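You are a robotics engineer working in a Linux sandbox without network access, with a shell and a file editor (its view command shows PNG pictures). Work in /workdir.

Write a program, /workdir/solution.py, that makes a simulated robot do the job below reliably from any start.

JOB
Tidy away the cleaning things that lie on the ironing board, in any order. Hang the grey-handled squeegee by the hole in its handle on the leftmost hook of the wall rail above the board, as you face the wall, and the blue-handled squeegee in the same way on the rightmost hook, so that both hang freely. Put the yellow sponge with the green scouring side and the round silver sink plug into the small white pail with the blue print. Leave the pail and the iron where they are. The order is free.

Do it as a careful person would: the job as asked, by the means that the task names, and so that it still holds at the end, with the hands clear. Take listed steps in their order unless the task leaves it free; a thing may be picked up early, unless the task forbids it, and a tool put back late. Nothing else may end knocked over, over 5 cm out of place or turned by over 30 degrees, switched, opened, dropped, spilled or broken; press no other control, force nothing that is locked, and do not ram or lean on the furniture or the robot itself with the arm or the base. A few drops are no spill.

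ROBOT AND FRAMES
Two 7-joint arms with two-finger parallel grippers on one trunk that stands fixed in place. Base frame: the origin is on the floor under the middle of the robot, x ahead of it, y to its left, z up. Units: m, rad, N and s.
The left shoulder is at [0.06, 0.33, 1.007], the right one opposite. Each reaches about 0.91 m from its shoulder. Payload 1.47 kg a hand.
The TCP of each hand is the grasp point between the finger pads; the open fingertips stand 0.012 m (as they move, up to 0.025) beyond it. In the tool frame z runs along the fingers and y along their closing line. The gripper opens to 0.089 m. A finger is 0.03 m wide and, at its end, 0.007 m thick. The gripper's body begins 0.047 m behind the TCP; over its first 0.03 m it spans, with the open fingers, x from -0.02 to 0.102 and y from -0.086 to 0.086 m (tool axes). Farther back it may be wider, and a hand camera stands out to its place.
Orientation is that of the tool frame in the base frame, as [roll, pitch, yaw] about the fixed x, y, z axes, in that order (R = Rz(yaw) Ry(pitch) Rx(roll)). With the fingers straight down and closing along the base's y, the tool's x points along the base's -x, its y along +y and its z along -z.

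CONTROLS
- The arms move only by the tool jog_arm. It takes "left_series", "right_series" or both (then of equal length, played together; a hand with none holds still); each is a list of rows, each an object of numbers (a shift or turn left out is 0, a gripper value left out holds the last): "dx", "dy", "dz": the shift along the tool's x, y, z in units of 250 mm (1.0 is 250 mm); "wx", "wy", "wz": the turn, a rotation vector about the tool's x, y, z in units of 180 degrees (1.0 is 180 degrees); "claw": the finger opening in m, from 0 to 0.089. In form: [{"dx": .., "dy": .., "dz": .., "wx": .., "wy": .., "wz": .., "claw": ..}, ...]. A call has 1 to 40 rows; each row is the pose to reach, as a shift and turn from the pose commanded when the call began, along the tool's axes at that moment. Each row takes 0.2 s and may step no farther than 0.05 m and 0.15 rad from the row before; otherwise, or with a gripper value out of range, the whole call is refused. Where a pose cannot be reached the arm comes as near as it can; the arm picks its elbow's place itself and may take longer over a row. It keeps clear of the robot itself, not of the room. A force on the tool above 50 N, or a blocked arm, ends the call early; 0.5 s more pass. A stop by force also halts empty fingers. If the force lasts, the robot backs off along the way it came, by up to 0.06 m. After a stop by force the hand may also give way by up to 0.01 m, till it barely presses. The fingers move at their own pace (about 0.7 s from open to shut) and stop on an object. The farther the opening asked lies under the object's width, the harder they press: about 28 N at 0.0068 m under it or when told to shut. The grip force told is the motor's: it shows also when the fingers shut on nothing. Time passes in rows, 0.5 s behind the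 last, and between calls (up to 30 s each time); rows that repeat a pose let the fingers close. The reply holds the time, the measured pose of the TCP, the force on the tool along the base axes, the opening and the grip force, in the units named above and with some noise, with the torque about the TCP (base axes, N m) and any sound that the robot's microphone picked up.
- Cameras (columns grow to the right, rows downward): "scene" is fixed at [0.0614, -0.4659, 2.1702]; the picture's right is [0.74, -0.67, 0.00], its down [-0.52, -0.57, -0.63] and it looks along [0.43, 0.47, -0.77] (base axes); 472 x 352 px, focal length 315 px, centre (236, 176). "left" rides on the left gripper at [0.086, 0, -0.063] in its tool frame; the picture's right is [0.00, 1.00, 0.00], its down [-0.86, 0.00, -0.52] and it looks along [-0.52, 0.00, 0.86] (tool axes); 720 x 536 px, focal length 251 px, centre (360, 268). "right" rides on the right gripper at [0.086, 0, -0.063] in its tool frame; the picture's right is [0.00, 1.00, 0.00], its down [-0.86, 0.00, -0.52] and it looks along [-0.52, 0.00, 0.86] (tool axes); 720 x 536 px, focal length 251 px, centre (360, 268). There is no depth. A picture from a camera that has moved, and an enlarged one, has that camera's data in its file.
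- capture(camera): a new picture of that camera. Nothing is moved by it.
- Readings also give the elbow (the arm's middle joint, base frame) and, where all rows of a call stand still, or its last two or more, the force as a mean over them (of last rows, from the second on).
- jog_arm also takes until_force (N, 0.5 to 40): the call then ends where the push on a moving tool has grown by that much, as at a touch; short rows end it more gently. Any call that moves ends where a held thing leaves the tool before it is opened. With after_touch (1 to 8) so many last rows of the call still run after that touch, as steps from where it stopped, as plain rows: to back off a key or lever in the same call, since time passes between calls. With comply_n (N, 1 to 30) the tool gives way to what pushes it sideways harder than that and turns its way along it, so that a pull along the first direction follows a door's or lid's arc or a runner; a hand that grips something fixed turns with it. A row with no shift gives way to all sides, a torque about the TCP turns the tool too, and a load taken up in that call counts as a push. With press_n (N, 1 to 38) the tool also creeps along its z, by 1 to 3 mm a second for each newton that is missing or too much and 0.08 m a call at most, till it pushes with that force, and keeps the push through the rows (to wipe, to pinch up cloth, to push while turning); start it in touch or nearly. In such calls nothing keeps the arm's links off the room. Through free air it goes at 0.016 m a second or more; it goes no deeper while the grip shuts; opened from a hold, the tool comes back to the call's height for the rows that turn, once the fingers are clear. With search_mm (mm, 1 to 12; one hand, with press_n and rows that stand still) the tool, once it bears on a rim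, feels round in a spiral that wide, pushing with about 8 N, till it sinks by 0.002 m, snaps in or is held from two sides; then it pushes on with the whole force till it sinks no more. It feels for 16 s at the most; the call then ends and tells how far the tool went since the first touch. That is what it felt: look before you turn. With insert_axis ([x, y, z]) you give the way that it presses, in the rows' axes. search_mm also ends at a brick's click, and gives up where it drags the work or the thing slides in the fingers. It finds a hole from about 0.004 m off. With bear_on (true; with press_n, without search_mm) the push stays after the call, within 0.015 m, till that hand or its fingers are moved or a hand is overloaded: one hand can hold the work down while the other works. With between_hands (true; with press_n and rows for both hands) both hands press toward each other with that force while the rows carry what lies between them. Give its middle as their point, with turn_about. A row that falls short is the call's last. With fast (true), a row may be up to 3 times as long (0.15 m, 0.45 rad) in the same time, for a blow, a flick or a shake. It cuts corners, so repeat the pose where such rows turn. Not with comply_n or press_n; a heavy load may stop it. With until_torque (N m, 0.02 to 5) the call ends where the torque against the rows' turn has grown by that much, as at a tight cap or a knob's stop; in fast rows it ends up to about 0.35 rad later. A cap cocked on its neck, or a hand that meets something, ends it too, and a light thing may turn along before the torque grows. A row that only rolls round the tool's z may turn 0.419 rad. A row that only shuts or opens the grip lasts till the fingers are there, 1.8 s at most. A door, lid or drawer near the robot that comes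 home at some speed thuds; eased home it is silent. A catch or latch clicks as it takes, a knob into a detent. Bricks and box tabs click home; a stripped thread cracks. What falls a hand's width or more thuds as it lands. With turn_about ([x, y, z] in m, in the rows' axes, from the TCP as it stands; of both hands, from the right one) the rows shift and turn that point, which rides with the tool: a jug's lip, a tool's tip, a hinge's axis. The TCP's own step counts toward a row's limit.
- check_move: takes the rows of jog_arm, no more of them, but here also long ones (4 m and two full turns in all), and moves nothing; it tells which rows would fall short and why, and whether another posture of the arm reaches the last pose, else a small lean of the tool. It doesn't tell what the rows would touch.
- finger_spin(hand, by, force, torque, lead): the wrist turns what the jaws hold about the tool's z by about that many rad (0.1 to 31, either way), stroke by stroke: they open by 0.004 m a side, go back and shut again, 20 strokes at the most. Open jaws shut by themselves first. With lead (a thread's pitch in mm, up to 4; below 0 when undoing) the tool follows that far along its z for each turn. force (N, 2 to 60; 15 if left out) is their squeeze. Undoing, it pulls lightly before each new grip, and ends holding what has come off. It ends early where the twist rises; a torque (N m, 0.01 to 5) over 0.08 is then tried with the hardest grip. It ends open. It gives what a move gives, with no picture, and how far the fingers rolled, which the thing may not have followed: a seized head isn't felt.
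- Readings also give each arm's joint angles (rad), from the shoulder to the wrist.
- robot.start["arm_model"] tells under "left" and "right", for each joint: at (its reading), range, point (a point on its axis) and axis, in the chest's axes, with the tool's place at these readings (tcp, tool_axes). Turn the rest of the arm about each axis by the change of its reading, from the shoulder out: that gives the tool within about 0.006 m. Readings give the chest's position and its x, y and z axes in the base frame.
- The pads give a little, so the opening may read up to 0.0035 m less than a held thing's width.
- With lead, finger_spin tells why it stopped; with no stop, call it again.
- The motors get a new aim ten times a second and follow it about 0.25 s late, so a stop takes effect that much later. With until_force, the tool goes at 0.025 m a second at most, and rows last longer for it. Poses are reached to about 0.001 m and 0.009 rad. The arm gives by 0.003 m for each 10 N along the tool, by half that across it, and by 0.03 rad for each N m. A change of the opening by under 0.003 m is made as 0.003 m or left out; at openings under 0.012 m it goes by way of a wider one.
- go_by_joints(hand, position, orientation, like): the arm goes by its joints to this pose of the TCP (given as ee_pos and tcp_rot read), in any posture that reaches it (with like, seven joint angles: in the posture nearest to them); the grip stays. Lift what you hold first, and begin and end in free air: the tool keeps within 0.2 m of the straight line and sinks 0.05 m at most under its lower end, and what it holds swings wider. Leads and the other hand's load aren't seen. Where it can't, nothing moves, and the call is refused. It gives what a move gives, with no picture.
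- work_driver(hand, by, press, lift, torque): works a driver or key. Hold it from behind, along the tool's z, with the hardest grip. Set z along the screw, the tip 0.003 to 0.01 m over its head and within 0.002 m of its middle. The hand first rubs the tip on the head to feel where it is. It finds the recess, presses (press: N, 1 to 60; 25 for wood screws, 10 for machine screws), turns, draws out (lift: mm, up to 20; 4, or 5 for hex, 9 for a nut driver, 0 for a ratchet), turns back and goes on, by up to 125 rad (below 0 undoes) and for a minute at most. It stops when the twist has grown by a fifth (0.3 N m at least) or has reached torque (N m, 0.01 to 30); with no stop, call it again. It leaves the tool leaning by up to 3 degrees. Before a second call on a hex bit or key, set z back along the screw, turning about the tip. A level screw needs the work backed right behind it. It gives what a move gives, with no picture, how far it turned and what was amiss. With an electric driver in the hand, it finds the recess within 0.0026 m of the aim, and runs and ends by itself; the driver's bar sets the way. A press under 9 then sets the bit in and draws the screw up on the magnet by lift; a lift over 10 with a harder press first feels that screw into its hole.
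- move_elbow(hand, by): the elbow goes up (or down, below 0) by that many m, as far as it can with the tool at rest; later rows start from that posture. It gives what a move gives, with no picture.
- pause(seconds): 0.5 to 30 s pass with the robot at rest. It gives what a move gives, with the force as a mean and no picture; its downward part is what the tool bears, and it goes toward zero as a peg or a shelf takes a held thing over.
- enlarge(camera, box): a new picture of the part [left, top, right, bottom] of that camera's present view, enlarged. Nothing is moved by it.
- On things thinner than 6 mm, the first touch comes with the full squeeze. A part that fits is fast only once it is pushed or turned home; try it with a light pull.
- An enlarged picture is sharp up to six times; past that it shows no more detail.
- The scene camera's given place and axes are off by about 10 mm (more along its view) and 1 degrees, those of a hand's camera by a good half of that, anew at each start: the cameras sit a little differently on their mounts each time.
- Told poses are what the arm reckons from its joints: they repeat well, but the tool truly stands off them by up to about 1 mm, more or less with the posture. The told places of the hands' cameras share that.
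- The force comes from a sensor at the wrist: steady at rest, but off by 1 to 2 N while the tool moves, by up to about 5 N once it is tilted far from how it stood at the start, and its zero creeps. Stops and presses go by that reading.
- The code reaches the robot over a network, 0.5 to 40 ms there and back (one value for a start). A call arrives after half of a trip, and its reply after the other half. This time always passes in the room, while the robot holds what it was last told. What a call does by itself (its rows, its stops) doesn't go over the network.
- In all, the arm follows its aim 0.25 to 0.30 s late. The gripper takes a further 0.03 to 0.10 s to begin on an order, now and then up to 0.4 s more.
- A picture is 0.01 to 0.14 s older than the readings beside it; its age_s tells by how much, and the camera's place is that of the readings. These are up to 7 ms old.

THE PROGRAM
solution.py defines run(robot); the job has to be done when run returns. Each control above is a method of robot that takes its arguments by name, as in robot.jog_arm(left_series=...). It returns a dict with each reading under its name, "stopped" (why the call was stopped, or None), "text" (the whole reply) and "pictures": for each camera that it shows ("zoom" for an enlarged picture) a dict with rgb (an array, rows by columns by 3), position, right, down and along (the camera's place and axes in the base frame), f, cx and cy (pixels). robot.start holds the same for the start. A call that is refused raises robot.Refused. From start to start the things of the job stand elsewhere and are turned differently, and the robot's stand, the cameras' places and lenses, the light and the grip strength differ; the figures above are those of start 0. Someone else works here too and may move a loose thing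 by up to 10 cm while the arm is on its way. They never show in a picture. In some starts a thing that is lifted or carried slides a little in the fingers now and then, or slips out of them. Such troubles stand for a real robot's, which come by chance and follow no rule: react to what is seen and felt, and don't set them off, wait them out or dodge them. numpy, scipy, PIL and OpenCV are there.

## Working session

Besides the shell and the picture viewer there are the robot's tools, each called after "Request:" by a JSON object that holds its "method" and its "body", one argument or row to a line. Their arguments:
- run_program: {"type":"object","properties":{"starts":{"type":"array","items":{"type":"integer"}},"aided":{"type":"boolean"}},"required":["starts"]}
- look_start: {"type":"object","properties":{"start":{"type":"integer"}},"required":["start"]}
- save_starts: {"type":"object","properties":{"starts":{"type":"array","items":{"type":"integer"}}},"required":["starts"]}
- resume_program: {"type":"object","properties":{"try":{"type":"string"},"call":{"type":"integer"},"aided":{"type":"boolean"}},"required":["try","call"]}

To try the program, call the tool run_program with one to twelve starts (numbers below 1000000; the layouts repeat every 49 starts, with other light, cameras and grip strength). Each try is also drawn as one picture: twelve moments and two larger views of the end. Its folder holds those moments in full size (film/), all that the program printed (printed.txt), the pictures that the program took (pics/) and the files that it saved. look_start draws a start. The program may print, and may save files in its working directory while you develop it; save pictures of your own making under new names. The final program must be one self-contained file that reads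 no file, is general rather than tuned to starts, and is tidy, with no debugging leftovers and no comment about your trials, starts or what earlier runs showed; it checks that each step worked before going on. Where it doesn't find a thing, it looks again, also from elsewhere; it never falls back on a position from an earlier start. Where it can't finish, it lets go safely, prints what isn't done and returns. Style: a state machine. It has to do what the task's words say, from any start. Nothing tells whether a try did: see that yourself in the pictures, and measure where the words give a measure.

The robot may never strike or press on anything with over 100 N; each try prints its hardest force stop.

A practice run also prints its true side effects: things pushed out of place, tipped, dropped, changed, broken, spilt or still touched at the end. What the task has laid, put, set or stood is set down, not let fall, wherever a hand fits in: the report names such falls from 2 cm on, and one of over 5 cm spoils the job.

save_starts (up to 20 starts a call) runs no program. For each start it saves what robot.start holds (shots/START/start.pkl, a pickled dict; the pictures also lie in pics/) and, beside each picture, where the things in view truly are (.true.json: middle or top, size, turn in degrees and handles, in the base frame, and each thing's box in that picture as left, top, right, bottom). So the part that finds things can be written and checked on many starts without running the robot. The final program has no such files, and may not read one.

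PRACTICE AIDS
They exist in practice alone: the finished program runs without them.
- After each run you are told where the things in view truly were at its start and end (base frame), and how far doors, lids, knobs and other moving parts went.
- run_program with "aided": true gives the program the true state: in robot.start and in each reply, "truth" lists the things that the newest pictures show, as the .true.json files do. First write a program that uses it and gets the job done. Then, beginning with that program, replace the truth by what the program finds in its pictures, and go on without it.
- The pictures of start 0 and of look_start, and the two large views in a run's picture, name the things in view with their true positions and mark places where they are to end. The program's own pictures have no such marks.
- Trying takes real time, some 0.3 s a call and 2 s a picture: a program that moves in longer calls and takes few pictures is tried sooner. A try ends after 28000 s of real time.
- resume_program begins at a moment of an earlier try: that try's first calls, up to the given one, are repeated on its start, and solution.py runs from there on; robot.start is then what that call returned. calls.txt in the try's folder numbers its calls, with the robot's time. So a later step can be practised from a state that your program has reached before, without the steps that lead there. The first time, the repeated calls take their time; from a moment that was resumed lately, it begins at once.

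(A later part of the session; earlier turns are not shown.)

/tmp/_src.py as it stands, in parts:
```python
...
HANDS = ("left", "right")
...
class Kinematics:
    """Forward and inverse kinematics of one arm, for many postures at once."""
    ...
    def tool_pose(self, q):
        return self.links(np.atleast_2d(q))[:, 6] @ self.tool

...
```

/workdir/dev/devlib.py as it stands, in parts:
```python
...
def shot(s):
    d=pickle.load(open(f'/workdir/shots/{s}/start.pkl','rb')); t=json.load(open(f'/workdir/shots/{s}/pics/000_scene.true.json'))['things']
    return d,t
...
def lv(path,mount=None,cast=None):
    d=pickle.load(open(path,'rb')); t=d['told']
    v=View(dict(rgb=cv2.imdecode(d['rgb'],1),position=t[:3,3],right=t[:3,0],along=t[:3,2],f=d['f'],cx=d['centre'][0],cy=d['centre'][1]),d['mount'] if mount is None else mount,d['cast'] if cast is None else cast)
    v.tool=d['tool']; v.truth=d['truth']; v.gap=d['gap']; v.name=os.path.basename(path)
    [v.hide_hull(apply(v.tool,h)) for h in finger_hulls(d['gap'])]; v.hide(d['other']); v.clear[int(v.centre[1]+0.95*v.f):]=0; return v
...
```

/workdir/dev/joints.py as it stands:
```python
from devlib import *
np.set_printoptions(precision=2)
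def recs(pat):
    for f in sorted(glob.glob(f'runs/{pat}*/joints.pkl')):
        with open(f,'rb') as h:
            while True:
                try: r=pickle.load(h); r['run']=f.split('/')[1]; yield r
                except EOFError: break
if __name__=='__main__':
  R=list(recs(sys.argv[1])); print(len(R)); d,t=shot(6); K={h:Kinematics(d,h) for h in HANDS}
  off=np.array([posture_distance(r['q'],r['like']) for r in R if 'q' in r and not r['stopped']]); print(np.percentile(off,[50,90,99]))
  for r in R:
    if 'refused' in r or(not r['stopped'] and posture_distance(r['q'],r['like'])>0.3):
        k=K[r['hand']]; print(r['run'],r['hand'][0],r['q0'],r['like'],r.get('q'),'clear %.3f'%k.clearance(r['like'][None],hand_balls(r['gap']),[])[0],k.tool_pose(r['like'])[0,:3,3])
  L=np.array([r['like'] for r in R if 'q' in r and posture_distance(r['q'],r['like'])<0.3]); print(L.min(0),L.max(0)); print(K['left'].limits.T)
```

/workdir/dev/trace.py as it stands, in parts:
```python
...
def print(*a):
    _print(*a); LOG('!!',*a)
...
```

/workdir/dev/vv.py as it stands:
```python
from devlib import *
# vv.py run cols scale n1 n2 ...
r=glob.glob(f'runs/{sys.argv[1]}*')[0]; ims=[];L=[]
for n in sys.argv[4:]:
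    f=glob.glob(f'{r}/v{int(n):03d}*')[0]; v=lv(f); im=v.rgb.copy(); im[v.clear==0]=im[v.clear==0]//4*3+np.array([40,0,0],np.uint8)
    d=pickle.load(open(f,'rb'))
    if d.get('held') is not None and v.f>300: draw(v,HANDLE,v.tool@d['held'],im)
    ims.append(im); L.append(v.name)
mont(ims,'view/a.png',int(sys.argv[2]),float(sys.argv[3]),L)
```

View /workdir/view/a.png

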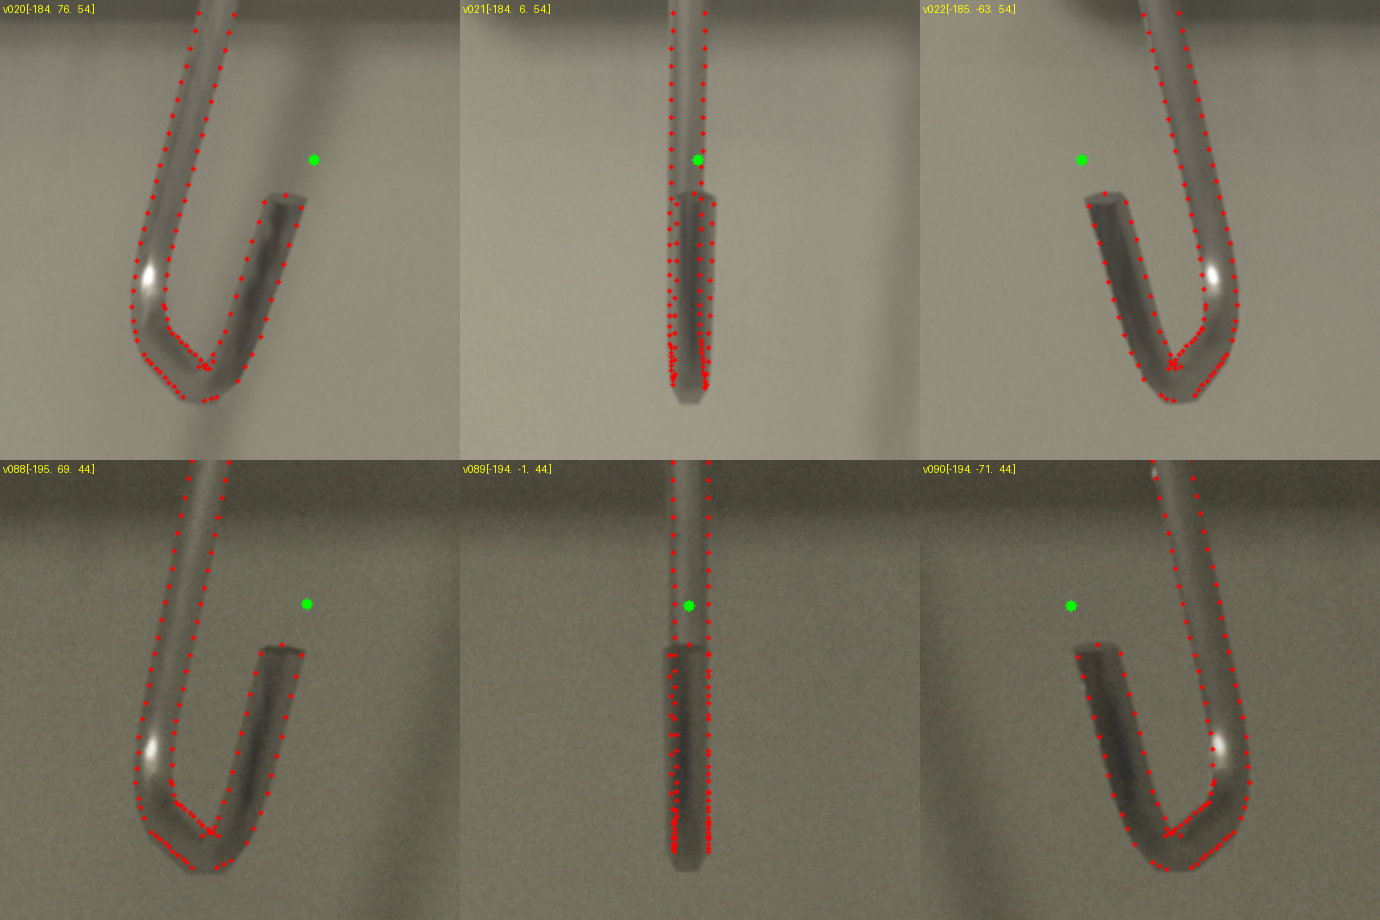

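```bash
cd /workdir && grep -A14 "the hole binds" runs/028_start6/log.txt | cut -c1-150; ls runs/028_start6 | tail -6; grep -n "" runs/028_start6/calls.txt | sed -n '808,822p' | cut -c1-200; python dev/vv.py 028_start6 2 0.9 $(ls runs/028_start6 | grep '^v' | tail -14 | grep -E "check_hook|swing|thread" | tail -2 | cut -c2-4 | sed 's/^0*//')
```

```text
!! swing: the hole binds on the hook
> recover t=935 call 808
> let_go t=936 call 809
> check_hook t=942 call 812
    view 106
  # hangs [ -0.1  -1.1   2.2 168.1  89.9   8.3] 0.08
    jog 2 pred 0.02 plan 0.21
    jog 4 pred 0.00 plan 0.24
   stopped: stopped in row 7 (right hand): the force on the tool passed its limit at 61 N (the readings are from after the stop); the commanded pose i
!! check_hook: the right hand did not get there: stopped in row 7 (right hand): the force on the tool passed its limit at 61 N (the readings are from 
> recover t=952 call 819
> set_up t=952 call 819
> survey t=952 call 819
    jog 3 pred 0.01 plan 0.23
    jog 12 pred 0.08 plan 0.27
v117_survey_left.pkl
v118_survey_left.pkl
v119_survey_left.pkl
v120_survey_left.pkl
v121_survey_right.pkl
v122_survey_right.pkl
808:808 935.0 s pause
809:809 936.5 s pause
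810:810 939.3 s jog_arm
811:811 941.2 s jog_arm
812:812 942.0 s jog_arm
813:813 944.5 s pause
814:814 944.6 s capture
815:815 946.2 s jog_arm
816:816 947.5 s go_by_joints
817:817 948.9 s jog_arm
818:818 950.2 s go_by_joints
819:819 952.2 s jog_arm
820:820 953.6 s jog_arm
821:821 954.8 s go_by_joints
822:822 960.2 s jog_armTraceback (most recent call last):
  File "/workdir/dev/vv.py", line 9, in <module>
    mont(ims,'view/a.png',int(sys.argv[2]),float(sys.argv[3]),L)
    ~~~~^^^^^^^^^^^^^^^^^^^^^^^^^^^^^^^^^^^^^^^^^^^^^^^^^^^^^^^^
  File "/workdir/dev/mont.py", line 5, in mont
    w=int(max(i.width for i in ims)*scale);h=int(max(i.height for i in ims)*scale)
          ~~~^^^^^^^^^^^^^^^^^^^^^^
ValueError: max() iterable argument is empty
```

View /workdir/view/a.png

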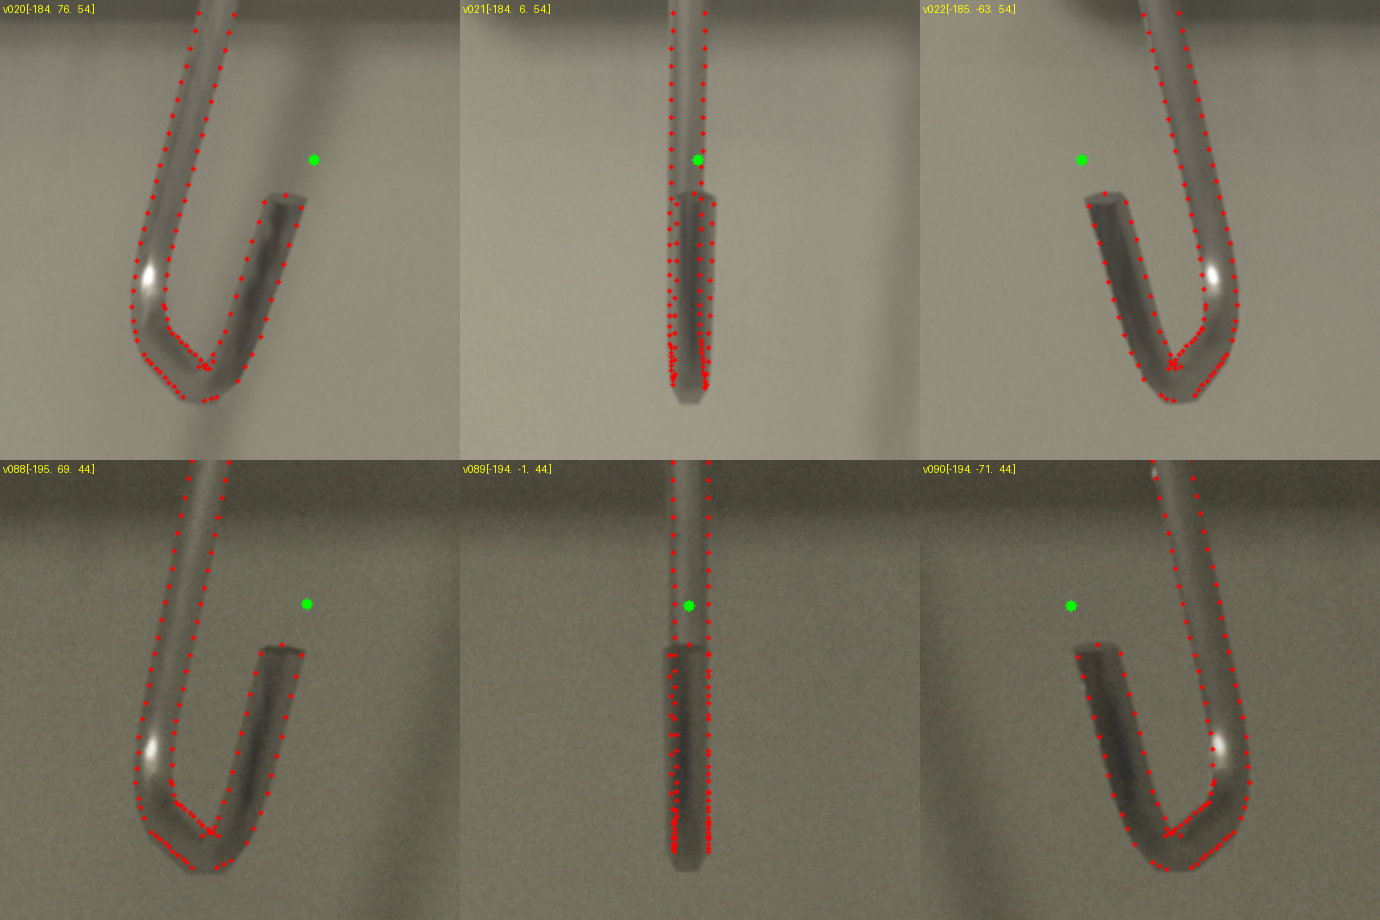

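```bash
cd /workdir && python dev/vv.py 028_start6 2 0.8 105 106; python - <<'E'
import sys; sys.path.insert(0,'dev')
from joints import *
R=list(recs('028_start6')); d,t=shot(6); K={h:Kinematics(d,h) for h in HANDS}
v=lv(glob.glob('runs/028_start6/v106*')[0]); print(v.tool[:3,3],v.tool[:3,2])
i=[k for k,r in enumerate(R) if r['hand']=='right' and np.linalg.norm(K['right'].tool_pose(r['q0'])[0,:3,3]-v.tool[:3,3])<0.2]
for k in i[-4:]:
    r=R[k]; print(k,[ (K['right'].tool_pose(r[n])[0,:3,3].round(3),K['right'].tool_pose(r[n])[0,:3,2].round(2)) for n in('q0','q')])
E
```

```text
[ 0.42 -0.3   1.54] [ 0.92  0.02 -0.39]
64 [(array([ 0.43, -0.14,  1.51]), array([0.89, 0.36, 0.27])), (array([ 0.45, -0.21,  1.53]), array([0.99, 0.05, 0.13]))]
65 [(array([ 0.44, -0.22,  1.55]), array([ 0.94,  0.21, -0.26])), (array([ 0.45, -0.13,  1.56]), array([ 0.91,  0.41, -0.02]))]
66 [(array([ 0.46, -0.11,  1.55]), array([0.87, 0.4 , 0.29])), (array([ 0.46, -0.15,  1.51]), array([0.87, 0.2 , 0.46]))]
67 [(array([ 0.48, -0.2 ,  1.45]), array([0.92, 0.06, 0.39])), (array([ 0.53, -0.16,  1.42]), array([0.95, 0.29, 0.14]))]
```

View /workdir/view/a.png

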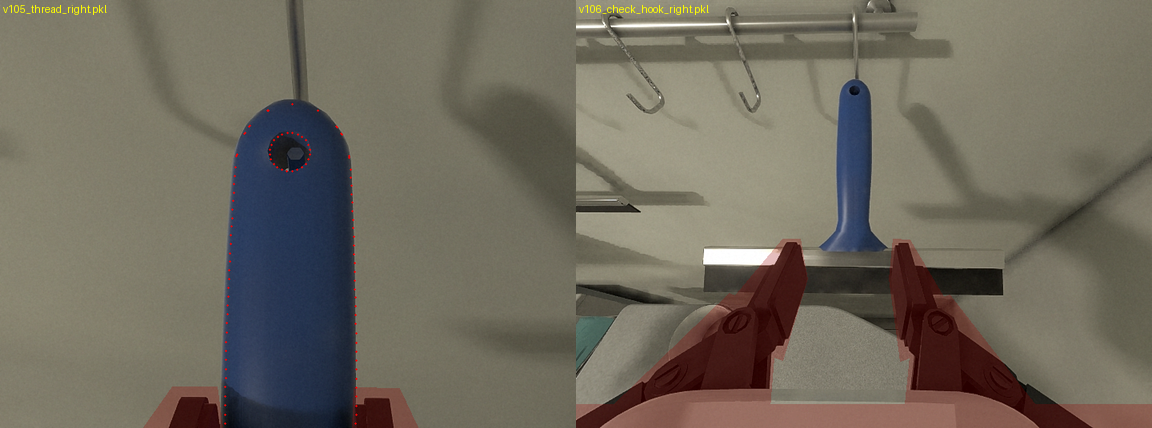

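```bash
cd /workdir && cat > dev/corridor.py <<'E'
import numpy as np
def dense(P):
    P=np.array(P,float); d=np.r_[0,np.cumsum(np.linalg.norm(np.diff(P,axis=0),axis=1))]; s=np.arange(0,d[-1],0.1); return np.c_[np.interp(s,d,P[:,0]),np.interp(s,d,P[:,1])],s
A=[(-18.2,19.5),(-18,13),(-17.3,8),(-15.3,3.5),(-12.5,.5),(-8,-1.7),(7,-1.7),(11.8,.5),(13.8,5),(13.8,40)]
B=[(-18.2,19.5)]+[(-2-16.2*np.cos(a),14.5-16.2*np.sin(a)) for a in np.radians(np.arange(0,181,10))]
D=[(-18.2,19.5),(-17.2,6),(-10,-1.7),(9,-1.7),(13.8,5),(13.8,40)]
def play(W,h,t,R=4.4,r=1.7,H=9):
    "range of shifts along the handle that are free"
    t=np.radians(t); xs=np.array([np.cos(t),np.sin(t)]); zs=np.array([-np.sin(t),np.cos(t)]); p=W-h; x=p@xs; z=p@zs
    out=np.maximum(np.abs(z)-H,0); m=(out<r)&(np.abs(x)<12)&(W[:,0]<10)
    if not m.any(): return -9,9
    w=np.sqrt(r*r-out[m]**2); return (x[m]+w).max()-R,(x[m]-w).min()+R
if __name__=='__main__':
    WA,s=dense(A)
    for name,P in(('A',A),('B',B),('D',D)):
        W,_=dense(P); print(name)
        for d in np.arange(2,30,2.):
            h=WA[int(d*10)]; pl=np.array([np.diff(play(W,h,t))[0] for t in range(-10,101)]); ok=np.flatnonzero(pl>0)-10
            print('  ',h.round(1),'tilt',(ok.min(),ok.max()) if len(ok) else None,'best',pl.argmax()-10,pl.max().round(1))
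    rows=[(-17,10.9,20),(-14.6,9.8,24),(-13.8,8.2,32),(-12.9,6.3,40),(-11.8,3.8,50),(-10,2,60),(-8.5,1.2,66),(-6.5,.3,74),(-4.5,-.5,82)]
    for x,z,t in rows: print((x,z,t),[np.round(play(dense(P)[0],np.array([x,z]),t),1).tolist() for P in(A,B,D)])
E
python dev/corridor.py
```

```text
A
   [-18.1  17.5] tilt (np.int64(-10), np.int64(31)) best 4 5.1
   [-18.1  15.5] tilt (np.int64(-10), np.int64(30)) best 7 4.8
   [-18.   13.5] tilt (np.int64(-7), np.int64(30)) best 9 4.4
   [-17.8  11.5] tilt (np.int64(-2), np.int64(29)) best 12 3.7
   [-17.5   9.5] tilt (np.int64(5), np.int64(29)) best 16 3.2
   [-17.1   7.6] tilt (np.int64(13), np.int64(32)) best 22 2.6
   [-16.3   5.8] tilt (np.int64(22), np.int64(36)) best 28 2.1
   [-15.5   3.9] tilt (np.int64(32), np.int64(42)) best 36 1.3
   [-14.3   2.4] tilt (np.int64(40), np.int64(47)) best 44 1.2
   [-12.9   0.9] tilt (np.int64(48), np.int64(54)) best 51 0.9
   [-11.2  -0.1] tilt (np.int64(54), np.int64(62)) best 58 1.2
   [-9.4 -1. ] tilt (np.int64(59), np.int64(70)) best 65 1.7
   [-7.6 -1.7] tilt (np.int64(62), np.int64(78)) best 71 2.1
   [-5.6 -1.7] tilt (np.int64(65), np.int64(88)) best 77 2.7
B
   [-18.1  17.5] tilt (np.int64(-10), np.int64(34)) best 6 4.7
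   [-18.1  15.5] tilt (np.int64(-9), np.int64(33)) best 9 4.3
   [-18.   13.5] tilt (np.int64(-3), np.int64(33)) best 13 3.9
   [-17.8  11.5] tilt (np.int64(3), np.int64(33)) best 16 3.3
   [-17.5   9.5] tilt (np.int64(10), np.int64(33)) best 20 2.7
   [-17.1   7.6] tilt (np.int64(17), np.int64(35)) best 26 2.5
   [-16.3   5.8] tilt (np.int64(24), np.int64(40)) best 32 2.3
   [-15.5   3.9] tilt (np.int64(31), np.int64(46)) best 38 2.2
   [-14.3   2.4] tilt (np.int64(38), np.int64(52)) best 45 2.2
   [-12.9   0.9] tilt (np.int64(44), np.int64(58)) best 51 2.2
   [-11.2  -0.1] tilt (np.int64(51), np.int64(65)) best 58 2.2
   [-9.4 -1. ] tilt (np.int64(57), np.int64(71)) best 64 2.1
   [-7.6 -1.7] tilt (np.int64(64), np.int64(78)) best 71 2.2
   [-5.6 -1.7] tilt (np.int64(70), np.int64(85)) best 78 2.1
D
   [-18.1  17.5] tilt (np.int64(-10), np.int64(30)) best 4 5.4
   [-18.1  15.5] tilt (np.int64(-10), np.int64(27)) best 4 5.3
   [-18.   13.5] tilt (np.int64(-6), np.int64(27)) best 9 4.1
   [-17.8  11.5] tilt (np.int64(-1), np.int64(27)) best 13 3.1
   [-17.5   9.5] tilt (np.int64(3), np.int64(27)) best 17 2.5
   [-17.1   7.6] tilt (np.int64(11), np.int64(31)) best 21 2.2
   [-16.3   5.8] tilt (np.int64(24), np.int64(35)) best 28 1.6
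   [-15.5   3.9] tilt (np.int64(33), np.int64(42)) best 36 1.2
   [-14.3   2.4] tilt (np.int64(40), np.int64(47)) best 43 1.3
   [-12.9   0.9] tilt (np.int64(47), np.int64(52)) best 50 0.6
   [-11.2  -0.1] tilt (np.int64(55), np.int64(59)) best 58 0.6
   [-9.4 -1. ] tilt (np.int64(61), np.int64(69)) best 66 1.1
   [-7.6 -1.7] tilt (np.int64(65), np.int64(79)) best 72 1.5
   [-5.6 -1.7] tilt (np.int64(69), np.int64(88)) best 76 2.0
(-17, 10.9, 20) [[-0.9, 1.4], [-0.9, 1.8], [-0.9, 0.8]]
(-14.6, 9.8, 24) [[-2.4, -0.5], [-2.5, -0.0], [-2.4, -1.2]]
(-13.8, 8.2, 32) [[-1.9, -1.1], [-2.0, -0.1], [-1.8, -1.3]]
(-12.9, 6.3, 40) [[-1.4, -0.9], [-1.5, 0.1], [-1.1, -0.8]]
(-11.8, 3.8, 50) [[-0.5, -0.3], [-0.7, 1.0], [-0.2, -0.3]]
(-10, 2, 60) [[-0.5, 0.2], [-0.3, 1.3], [-0.4, -0.5]]
(-8.5, 1.2, 66) [[-1.1, 0.3], [-0.5, 1.3], [-1.6, -0.6]]
(-6.5, 0.3, 74) [[-1.5, 0.4], [-0.5, 1.4], [-1.6, -0.2]]
(-4.5, -0.5, 82) [[-1.6, 1.0], [-0.2, 1.7], [-1.2, 0.7]]
```

```bash
cd /workdir && python - <<'E'
import sys; sys.path.insert(0,'dev')
from corridor import *
Ws=[dense(P)[0] for P in(A,B,D)]; WA,s=dense(A)
def centre(h,t):
    r=np.mean([play(W,h,t) for W in Ws],0); return h+r.mean()*np.array([np.cos(np.radians(t)),np.sin(np.radians(t))]),r[1]-r[0]
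for t in(14,20,26,32,38,44,50,58,66,74,82):
    c=[centre(WA[k],t) for k in range(40,340,2)]; k=int(np.argmax([p for _,p in c])); print(t,c[k][0].round(1),round(c[k][1],1),'| 1 mm deeper',c[k+5][0].round(1),round(c[k+5][1],1))
for e in(8,14,20):
    print(e,[(z,t,centre(np.array([-18.2-(z-12)*np.tan(np.radians(t))*.5,z]),t)[0].round(1).tolist()) for z,t in((28,e+4),(25,e+3),(21.5,e+2),(18,e+1),(14.5,e),(11.5,e))])
E
```

```text
14 [-18.2  15.5] 3.5 | 1 mm deeper [-18.   14.5] 3.5
20 [-16.4   9.9] 2.3 | 1 mm deeper [-16.1   9. ] 2.3
26 [-15.2   7.4] 1.9 | 1 mm deeper [-14.5   6.6] 1.2
32 [-14.4   6. ] 1.5 | 1 mm deeper [-13.4   5.5] 0.4
38 [-13.5   5. ] 1.4 | 1 mm deeper [-12.5   4.5] 0.4
44 [-12.5   4.1] 1.4 | 1 mm deeper [-11.5   3.6] 0.6
50 [-11.5   2.9] 1.2 | 1 mm deeper [-10.5   2.6] 0.4
58 [-10.1   1.7] 1.3 | 1 mm deeper [-9.1  1.4] 0.7
66 [-8.3  0.6] 1.6 | 1 mm deeper [-7.3  0.4] 1.1
74 [-6.2 -0.3] 2.1 | 1 mm deeper [-5.2 -0.4] 1.7
82 [-3.5 -0.8] 2.6 | 1 mm deeper [-2.5 -0.8] 2.4
8 [(28, 12, [-20.0, 28.0]), (25, 11, [-19.5, 25.0]), (21.5, 10, [-19.0, 21.5]), (18, 9, [-18.4, 18.0]), (14.5, 8, [-17.8, 14.6]), (11.5, 8, [-16.5, 11.7])]
14 [(28, 18, [-21.0, 27.9]), (25, 17, [-20.3, 25.0]), (21.5, 16, [-19.6, 21.5]), (18, 15, [-18.8, 18.1]), (14.5, 14, [-18.0, 14.6]), (11.5, 14, [-17.1, 11.7])]
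20 [(28, 24, [-22.0, 27.9]), (25, 23, [-21.2, 24.9]), (21.5, 22, [-20.2, 21.4]), (18, 21, [-19.2, 18.0]), (14.5, 20, [-18.1, 14.7]), (11.5, 20, [-17.1, 11.9])]
```

```bash
cd /workdir && ls && ls dev && wc -l p*.py parts/* 2>/dev/null; cat dev/mk.sh
```

```text
dev
parts
pics
runs
shots
solution.py
start0
view
aview.py
base1.py
boards.pkl
cal0.py
cal1.py
corridor.py
devlib.py
e1.py
e2.py
e3.py
e3_head.py
e4.py
e5.py
e6.py
e7.py
ed.py
exp_common.py
fakerun.py
grid.py
gview.py
hkprof.py
joints.py
joints2.py
joints3.py
joints4.py
kin0.py
kin1.py
lib0.py
meas1.py
meas2.py
meas3.py
meas4.py
meas5.py
mk.sh
mont.py
mounts.py
nulltest.py
ortho1.py
peek.py
peek2.py
reach.py
summ.py
t1.py
t10.py
t2.py
t3.py
t4.py
t5.py
t6.py
t7.py
t8.py
t9.py
t_board.py
t_calsim.py
t_h2.py
t_h3.py
t_handle.py
t_hook.py
t_plan.py
t_plug.py
t_plug2.py
t_room.py
trace.py
v2.py
vh.py
vs.py
vv.py
  136 parts/p1_geometry.py
  160 parts/p2_arm.py
  117 parts/p3_camera.py
  123 parts/p4_outlines.py
  103 parts/p5_shapes.py
  313 parts/p6_motion.py
  171 parts/p7_world.py
  146 parts/p8_plans.py
  512 parts/p9_job.py
 1781 total
#!/bin/bash
# experiment build: parts + tracing + optional script
cd /workdir; cat parts/p[1-9]*.py dev/trace.py $1 > solution.py
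```

```bash
cd /workdir && cat parts/p1_geometry.py parts/p2_arm.py parts/p3_camera.py
```

```text
import collections
import itertools

import cv2
import numpy as np
from scipy.optimize import least_squares
from scipy.spatial.transform import Rotation

X, Y, Z = np.eye(3)
HANDS = ("left", "right")


class Trouble(Exception):
    """A step did not work; the state machine decides what comes next."""


# ---------------------------------------------------------------- geometry

def unit(v):
    v = np.asarray(v, float)
    return v / np.linalg.norm(v, axis=-1, keepdims=True)


def heading(angle):
    return np.array([np.cos(angle), np.sin(angle), 0.0])


def pose(position=(0, 0, 0), axes=None):
    t = np.eye(4)
    t[:3, 3] = position
    if axes is not None:
        t[:3, :3] = axes
    return t


def turn(vector):
    return pose(axes=Rotation.from_rotvec(vector).as_matrix())


def twist(six):
    """The pose with this shift (first three numbers) and rotation vector (last three); also for many at once."""
    six = np.asarray(six, float)
    t = np.zeros(six.shape[:-1] + (4, 4))
    t[..., :3, :3] = Rotation.from_rotvec(six[..., 3:]).as_matrix()
    t[..., :3, 3], t[..., 3, 3] = six[..., :3], 1
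    return t


def untwist(t):
    return np.r_[t[:3, 3], Rotation.from_matrix(t[:3, :3]).as_rotvec()]


def inverse(t):
    return pose(-t[:3, :3].T @ t[:3, 3], t[:3, :3].T)


def apply(t, points):
    return np.asarray(points, float) @ t[:3, :3].T + t[:3, 3]


def axes_from(z, x):
    """Axes with this z, and with x as near to the given x as it can be."""
    z = unit(z)
    x = unit(x - z * np.dot(x, z))
    return np.c_[x, np.cross(z, x), z]


def between(a, b, step, angle_step):
    """Poses from a (left out) to b, no farther apart than the steps."""
    six = untwist(inverse(a) @ b)
    count = int(max(1, np.ceil(np.linalg.norm(six[:3]) / step), np.ceil(np.linalg.norm(six[3:]) / angle_step)))
    return [a @ twist(six * k / count) for k in range(1, count + 1)]


def level(position, angle):
    """The pose at this position that is turned only about the vertical."""
    return pose(position) @ turn(angle * Z)


def bearing(t):
    return float(np.arctan2(t[1, 0], t[0, 0]))


def ring(radius, height, count=24):
    """A closed, level polygon round the z axis."""
    angles = np.linspace(0, 2 * np.pi, count + 1)
    return np.c_[radius * np.cos(angles), radius * np.sin(angles), np.full(count + 1, height)]


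def chain(a, b, radius, count):
    """Balls (x, y, z, radius) in a row from a to b."""
    return np.c_[np.linspace(a, b, count), np.full(count, radius)]


def moved_balls(t, balls):
    return np.c_[apply(t, balls[:, :3]), balls[:, 3]]


class Box:
    def __init__(self, frame, low, high):
        self.to_box = inverse(frame @ pose(np.add(low, high) / 2))
        self.half = np.subtract(high, low) / 2

    def distance(self, points):
        d = np.abs(apply(self.to_box, points)) - self.half
        return np.linalg.norm(np.maximum(d, 0), axis=-1) + np.minimum(d.max(-1), 0)


class Column:
    """An upright cylinder that reaches down to the floor; with an inner radius it is hollow."""

    def __init__(self, centre, radius, top, inner=None):
        self.centre, self.top = np.array(centre[:2]), top
        self.middle = 0 if inner is None else (radius + inner) / 2
        self.half = radius - self.middle

    def distance(self, points):
        out = np.abs(np.linalg.norm(points[..., :2] - self.centre, axis=-1) - self.middle) - self.half
        up = points[..., 2] - self.top
        return np.hypot(np.maximum(out, 0), np.maximum(up, 0)) + np.minimum(np.maximum(out, up), 0)


class Balls:
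    def __init__(self, balls):
        self.centres, self.radii = balls[:, :3], balls[:, 3]

    def distance(self, points):
        square = (points ** 2).sum(-1)[..., None] - 2 * points @ self.centres.T + (self.centres ** 2).sum(-1)
        return (np.sqrt(np.maximum(square, 0)) - self.radii).min(-1)


class Touchable:
    """An obstacle that the hand and its load are meant to come close to: only the arm has to keep off it."""

    def __init__(self, obstacle):
        self.distance = obstacle.distance


# ---------------------------------------------------------------- the arms' shape and kinematics

# Balls that cover the left arm's links with all joints at zero, from the shoulder. The right arm is its mirror image.
LINK_BALLS = [
    (1, chain([0, -0.085, 0], [0, -0.085, 0.11], 0.056, 3)),
    (1, chain([0, -0.035, 0.14], [0, 0, 0.17], 0.056, 2)),
    (2, chain([0.025, -0.02, 0.23], [0.0525, -0.045, 0.293], 0.055, 2)),
    (3, chain([0.0525, 0.02, 0.293], [0.0525, 0.085, 0.293], 0.054, 2)),
    (3, chain([0.02, 0.078, 0.335], [-0.012, 0.065, 0.375], 0.054, 2)),
    (3, chain([-0.025, 0, 0.37], [-0.025, 0, 0.46], 0.054, 3)),
    (4, chain([-0.025, 0.03, 0.51], [-0.025, 0.065, 0.555], 0.042, 2)),
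    (4, chain([-0.025, 0.07, 0.595], [-0.025, 0.07, 0.6355], 0.044, 2)),
    (5, chain([-0.025, -0.02, 0.6355], [-0.025, 0.02, 0.6355], 0.047, 2)),
    (5, chain([-0.063, 0, 0.625], [-0.101, 0, 0.61], 0.051, 2)),
    (5, chain([-0.101, 0, 0.66], [-0.101, 0, 0.715], 0.044, 2)),
]
SHOULDER_BALLS = 2
LINK_MARGIN = 0.025
JOINT_WEIGHTS = np.array([1.4, 1.4, 1.1, 1.0, 0.7, 0.7, 0.35])
WRIST_BEHIND_TCP, WRIST_OFFSET, WRIST_REACH = 0.2466, 0.076, 0.646
STRETCHED = 0.40
BENT = np.array([-9, -9, -9, STRETCHED + 0.3, -9, -9, -9])
SEED_RANGE = np.array([[-2.5, 2.5], [-1.4, 1.4], [-2.5, 2.5], [0.9, 2.0], [-2.8, 2.8], [-1.2, 2.4], [-2.8, 2.8]])
OPEN = 0.089
NO_LOAD = np.zeros((0, 4))
ROBOT_BODY = [Column([0.06, 0.33], 0.07, 0.98), Column([0.06, -0.33], 0.07, 0.98), Column([-0.12, 0], 0.035, 1.55),
              Box(np.eye(4), [-0.2, -0.1, 1.49], [0.04, 0.1, 1.66])]


def posture_distance(a, b):
    return np.linalg.norm((a - b) * JOINT_WEIGHTS, axis=-1)


def finger_reach(gap):
    """How far the fingertips stand beyond the TCP at this opening."""
    return float(np.interp(gap, [0, 0.02, 0.04, 0.06, 0.075, OPEN], [0.025, 0.025, 0.0238, 0.0208, 0.017, 0.012]))


def hand_balls(gap):
    """Balls that cover the gripper and its camera, in the tool frame."""
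    half, tip = gap / 2, finger_reach(gap)
    knuckle = np.array([0, np.interp(gap, [0, 0.06, OPEN], [0.043, 0.066, 0.074]), -0.044 - 0.3 * gap])
    side = np.vstack([
        chain([-0.009, half + 0.003, tip - 0.008], [0.009, half + 0.003, tip - 0.008], 0.008, 2),
        chain([0, half + 0.005, tip - 0.025], [0, half + 0.008, tip - 0.044], 0.014, 2),
        chain(knuckle / 2 + [0, half / 2 + 0.004, tip / 2 - 0.022], knuckle, 0.013, 2),
        chain([0, 0.024, -0.078], [0, 0.012, -0.125], 0.038, 2)])
    return np.vstack([side, side * [1, -1, 1, 1],
                      [[-0.04, 0, -0.105, 0.028], [0.058, 0, -0.11, 0.014], [0.094, 0, -0.078, 0.026]]])


def finger_hulls(gap):
    """Sets of points that enclose the fingers and their levers as the hand's camera sees them, in the tool frame."""
    half, tip = gap / 2, finger_reach(gap)
    finger = [(half - 0.0005, tip + 0.001), (half + 0.009, tip + 0.001), (half + 0.016, tip - 0.04), (half - 0.0005, tip - 0.045)]
    lever = [(half + 0.005, tip - 0.04), (half + 0.018, tip - 0.035), (half + 0.035, -0.07), (0.008 + 0.3 * half, -0.07)]
    return [np.array([[x, side * y, z] for x in (-0.016, 0.016) for y, z in part]) for part in (finger, lever) for side in (1, -1)]


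class Kinematics:
    """Forward and inverse kinematics of one arm, for many postures at once."""

    def __init__(self, start, hand):
        model = start["arm_model"][hand]
        chest = pose(start["chest position"], np.array(start["chest axes"]).T)
        self.rest = np.array(model["at"])
        self.limits = np.array(model["range"])
        self.points = apply(chest, model["point"])
        self.axes = unit(model["axis"]) @ chest[:3, :3].T
        tool_axes = np.array(model["tool_axes"])
        self.tool = chest @ pose(model["tcp"], axes_from(tool_axes[2], tool_axes[0]))
        self.shoulder = self.points[0]
        self.cross = [np.cross(np.eye(3), axis) for axis in self.axes]
        upright = self.links(np.zeros((1, 7)))[0]
        mirror = [1, 1 if hand == "left" else -1, 1, 1]
        self.balls = [(link, moved_balls(inverse(upright[link]) @ pose(self.shoulder), balls * mirror))
                      for link, balls in LINK_BALLS]
        self.ball_link = np.concatenate([np.full(len(balls), link) for link, balls in self.balls])
        self.ball_radius = np.concatenate([balls[:, 3] for _, balls in self.balls])

    def links(self, q):
        """How each link has moved from where it stands at the model's readings."""
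        out = np.zeros((len(q), 7, 4, 4))
        step, total = np.tile(np.eye(4), (len(q), 1, 1)), np.eye(4)
        for i, k in enumerate(self.cross):
            angle = (q[:, i] - self.rest[i])[:, None, None]
            step[:, :3, :3] = np.eye(3) + np.sin(angle) * k + (1 - np.cos(angle)) * (k @ k)
            step[:, :3, 3] = self.points[i] - step[:, :3, :3] @ self.points[i]
            out[:, i] = total = total @ step
        return out

    def tool_pose(self, q):
        return self.links(np.atleast_2d(q))[:, 6] @ self.tool

    def solve(self, targets, q, rounds, margin):
        """Least joint motion from each posture to its target; also tells which ones got there."""
        for left in range(rounds, -1, -1):
            links = self.links(q)
            tool = links[:, 6] @ self.tool
            spin = np.cross(tool[:, :3, :3], targets[..., :3, :3], axis=-2).sum(-1) / 2
            error = np.c_[targets[..., :3, 3] - tool[:, :3, 3], 0.3 * spin]
            miss = np.linalg.norm(error, axis=1)
            if not left or miss.max() < 2e-4:
                break
            axes = np.einsum("nijk,ik->nij", links[:, :, :3, :3], self.axes)
            points = np.einsum("nijk,ik->nij", links[:, :, :3, :3], self.points) + links[:, :, :3, 3]
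            jacobian = np.concatenate([np.cross(axes, tool[:, None, :3, 3] - points), 0.3 * axes], 2)
            square = jacobian.transpose(0, 2, 1) @ jacobian + 2e-4 * np.eye(6)
            step = (jacobian @ np.linalg.solve(square, error[..., None]))[..., 0]
            step /= np.maximum(1, np.abs(step).max(1) / 0.5)[:, None]
            q = np.clip(q + step, self.limits[:, 0] + margin, self.limits[:, 1] - margin)
        aligned = (tool[:, :3, :3] * targets[..., :3, :3]).sum((1, 2)) > 2
        return q, (miss < 1e-3) & aligned

    def within_reach(self, tools):
        """Whether the wrist, with its sideways offset turned to the shoulder, is near enough for these tool poses."""
        wrist = tools[..., :3, 3] - WRIST_BEHIND_TCP * tools[..., :3, 2] - self.shoulder
        along = (wrist * tools[..., :3, 2]).sum(-1)
        across = np.linalg.norm(np.cross(wrist, tools[..., :3, 2]), axis=-1)
        return np.hypot(across - WRIST_OFFSET, along) < WRIST_REACH

    def link_points(self, links):
        return np.concatenate([balls[:, :3] @ links[:, link, :3, :3].transpose(0, 2, 1) + links[:, link, None, :3, 3]
                               for link, balls in self.balls], 1)

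    def body(self, q, tool_balls):
        """All the balls of the arm, the hand and its load in one posture."""
        links = self.links(np.atleast_2d(q))
        return np.vstack([np.c_[self.link_points(links)[0], self.ball_radius],
                          moved_balls(links[0, 6] @ self.tool, tool_balls)])

    def clearance(self, q, tool_balls, obstacles):
        """The room that is left round arm, hand and load in each posture."""
        links = self.links(q)
        tool = links[:, 6] @ self.tool
        arm = self.link_points(links)
        hand = tool_balls[:, :3] @ tool[:, :3, :3].transpose(0, 2, 1) + tool[:, None, :3, 3]
        points = np.concatenate([arm, hand], 1)
        radius = np.r_[self.ball_radius + LINK_MARGIN, tool_balls[:, 3]]
        room = np.full(len(q), 1.0)
        for obstacle in obstacles:
            part = slice(SHOULDER_BALLS, len(self.ball_radius) if isinstance(obstacle, Touchable) else None)
            room = np.minimum(room, (obstacle.distance(points[:, part]) - radius[part]).min(1))
        outer = np.r_[self.ball_link >= 3, np.ones(len(tool_balls), bool)]
        for part in ROBOT_BODY:
            room = np.minimum(room, (part.distance(points[:, outer]) - radius[outer]).min(1))
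        for near, far in ((self.ball_link <= 3, np.r_[self.ball_link < 0, np.ones(len(tool_balls), bool)]),
                          (self.ball_link <= 1, np.r_[self.ball_link >= 4, np.zeros(len(tool_balls), bool)])):
            a, b = arm[:, near], points[:, far]
            square = (a ** 2).sum(-1)[:, :, None] - 2 * a @ b.transpose(0, 2, 1) + (b ** 2).sum(-1)[:, None]
            gaps = np.sqrt(np.maximum(square, 0)) - self.ball_radius[near, None] - radius[far]
            room = np.minimum(room, gaps.min((1, 2)) - 0.01)
        return room

    def slack(self, q):
        """How far each posture is from the joints' ends and from a stretched elbow."""
        ends = np.minimum(q - self.limits[:, 0], self.limits[:, 1] - q).min(-1)
        return np.minimum(ends, q[..., 3] - STRETCHED)


# ---------------------------------------------------------------- cameras

class View:
    """A picture with its camera.

    `mount` corrects the told pose of the camera, in its own axes; `cast` is the tint in which it sees grey.
    """

    def __init__(self, picture, mount, cast):
        self.rgb, self.cast = picture["rgb"], cast
        self.told = pose(picture["position"], axes_from(picture["along"], np.asarray(picture["right"], float)))
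        self.f, self.centre = picture["f"], np.array([picture["cx"], picture["cy"]], float)
        self.size = np.array(self.rgb.shape[1::-1])
        self.clear = np.ones(self.rgb.shape[:2], np.uint8)
        self.blurred = {}
        self.remount(mount)

    def remount(self, mount):
        self.pose = self.told @ twist(mount)
        self.eye = self.pose[:3, 3]
        return self

    def depth(self, points):
        return (points - self.eye) @ self.pose[:3, 2]

    def project(self, points):
        local = (np.asarray(points) - self.eye) @ self.pose[:3, :3]
        return self.centre + self.f * local[..., :2] / np.maximum(local[..., 2:], 1e-4)

    def rays(self, pixels):
        flat = (np.asarray(pixels, float) - self.centre) / self.f
        return unit(np.concatenate([flat, np.ones_like(flat[..., :1])], -1) @ self.pose[:3, :3].T)

    def on_plane(self, pixels, height):
        rays = self.rays(pixels)
        return self.eye + rays * ((height - self.eye[2]) / rays[..., 2:])

    def hide_hull(self, points):
        """Marks what these points enclose in the picture as unseen."""
        pixels = np.clip(self.project(points), -2e4, 2e4).astype(np.int32)
        cv2.fillConvexPoly(self.clear, cv2.convexHull(pixels), 0)

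    def hide(self, balls):
        for ball in balls[self.depth(balls[:, :3]) > balls[:, 3]]:
            self.hide_hull(ball[:3] + ring(ball[3] + 0.002, 0, 12) @ axes_from(ball[:3] - self.eye, self.pose[:3, 1]).T)
        return self

    def sample(self, image, pixels, border=cv2.BORDER_REPLICATE):
        grid = (np.clip(pixels, -10, 1e4) - 0.5).astype(np.float32).reshape(-1, *pixels.shape[-2:])
        values = cv2.remap(image, grid, None, cv2.INTER_LINEAR, borderMode=border)
        return values.reshape(pixels.shape[:-1] + image.shape[2:])

    def sees(self, pixels):
        return self.sample(self.clear, pixels, cv2.BORDER_CONSTANT) > 0

    def shades(self, sigma):
        """The logarithm of the blurred colours: its steps do not depend on the brightness of the light."""
        level = int(np.clip(round(2 * np.log2(sigma)), -2, 8))
        if level not in self.blurred:
            self.blurred[level] = np.log(blur(self.rgb.astype(np.float32), 2 ** (level / 2)) + 12)
        return self.blurred[level]

    def tint(self, points):
        """Above zero where the picture is yellow or green at these points, below it where blue; NaN where unseen."""
        pixels = self.project(points)
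        shades = self.sample(self.shades(1), pixels)
        return np.where(self.sees(pixels), shades[..., 1] - shades[..., 2] - self.cast, np.nan)


def plane_grid(frame, low, high, cell):
    """Points of the frame's xy plane; rows run along its x and columns along its y."""
    x, y = np.meshgrid(np.arange(low[0], high[0], cell), np.arange(low[1], high[1], cell), indexing="ij")
    return apply(frame, np.stack([x, y, np.zeros_like(x)], -1))


def blur(image, sigma):
    return cv2.GaussianBlur(image, (0, 0), sigma)


def peak(scores):
    """Row and column of the best score, to a fraction of a cell; None where it lies on the border."""
    i, j = np.unravel_index(scores.argmax(), scores.shape)
    if not (0 < i < scores.shape[0] - 1 and 0 < j < scores.shape[1] - 1):
        return None
    return np.array([k + (a - c) / min(2 * (a + c - 2 * b), -1e-9)
                     for k, (a, b, c) in ((i, scores[i - 1:i + 2, j]), (j, scores[i, j - 1:j + 2]))])


def fabric_matches(views, patch_frame, search):
    """Pixels at which pairs of views show the same speck of the board's cover."""
    cell, half = 0.001, 16
    grid = plane_grid(patch_frame, [-0.19, -0.22], [0.19, 0.22], cell)
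    maps = []
    for view in views:
        pixels = view.project(grid)
        flat = view.sample(view.shades(0.5).mean(-1), pixels)
        maps.append(np.clip(blur(flat, 0.8) - blur(flat, 3), -0.035, 0.035) * view.sees(pixels))
    spots = list(itertools.product(*(range(half + search, cells - half - search, 24) for cells in grid.shape[:2])))
    matches = []
    for a, b in itertools.combinations(range(len(views)), 2):
        found = []
        for i, j in spots:
            patch = maps[a][i - half:i + half + 1, j - half:j + half + 1]
            if patch.std() < 1e-3 or (patch == 0).any() or (np.abs(patch) > 0.0349).mean() > 0.05:
                continue
            reach = half + search
            scores = cv2.matchTemplate(maps[b][i - reach:i + reach + 1, j - reach:j + reach + 1], patch,
                                       cv2.TM_CCOEFF_NORMED)
            best = peak(scores)
            if best is not None and scores.max() > 0.5:
                found.append([grid[i, j], grid[i, j] + patch_frame[:3, :2] @ (best - search) * cell])
        if found:
            found = np.array(found)
            matches.append((a, b, views[a].project(found[:, 0]), views[b].project(found[:, 1])))
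    return matches
```

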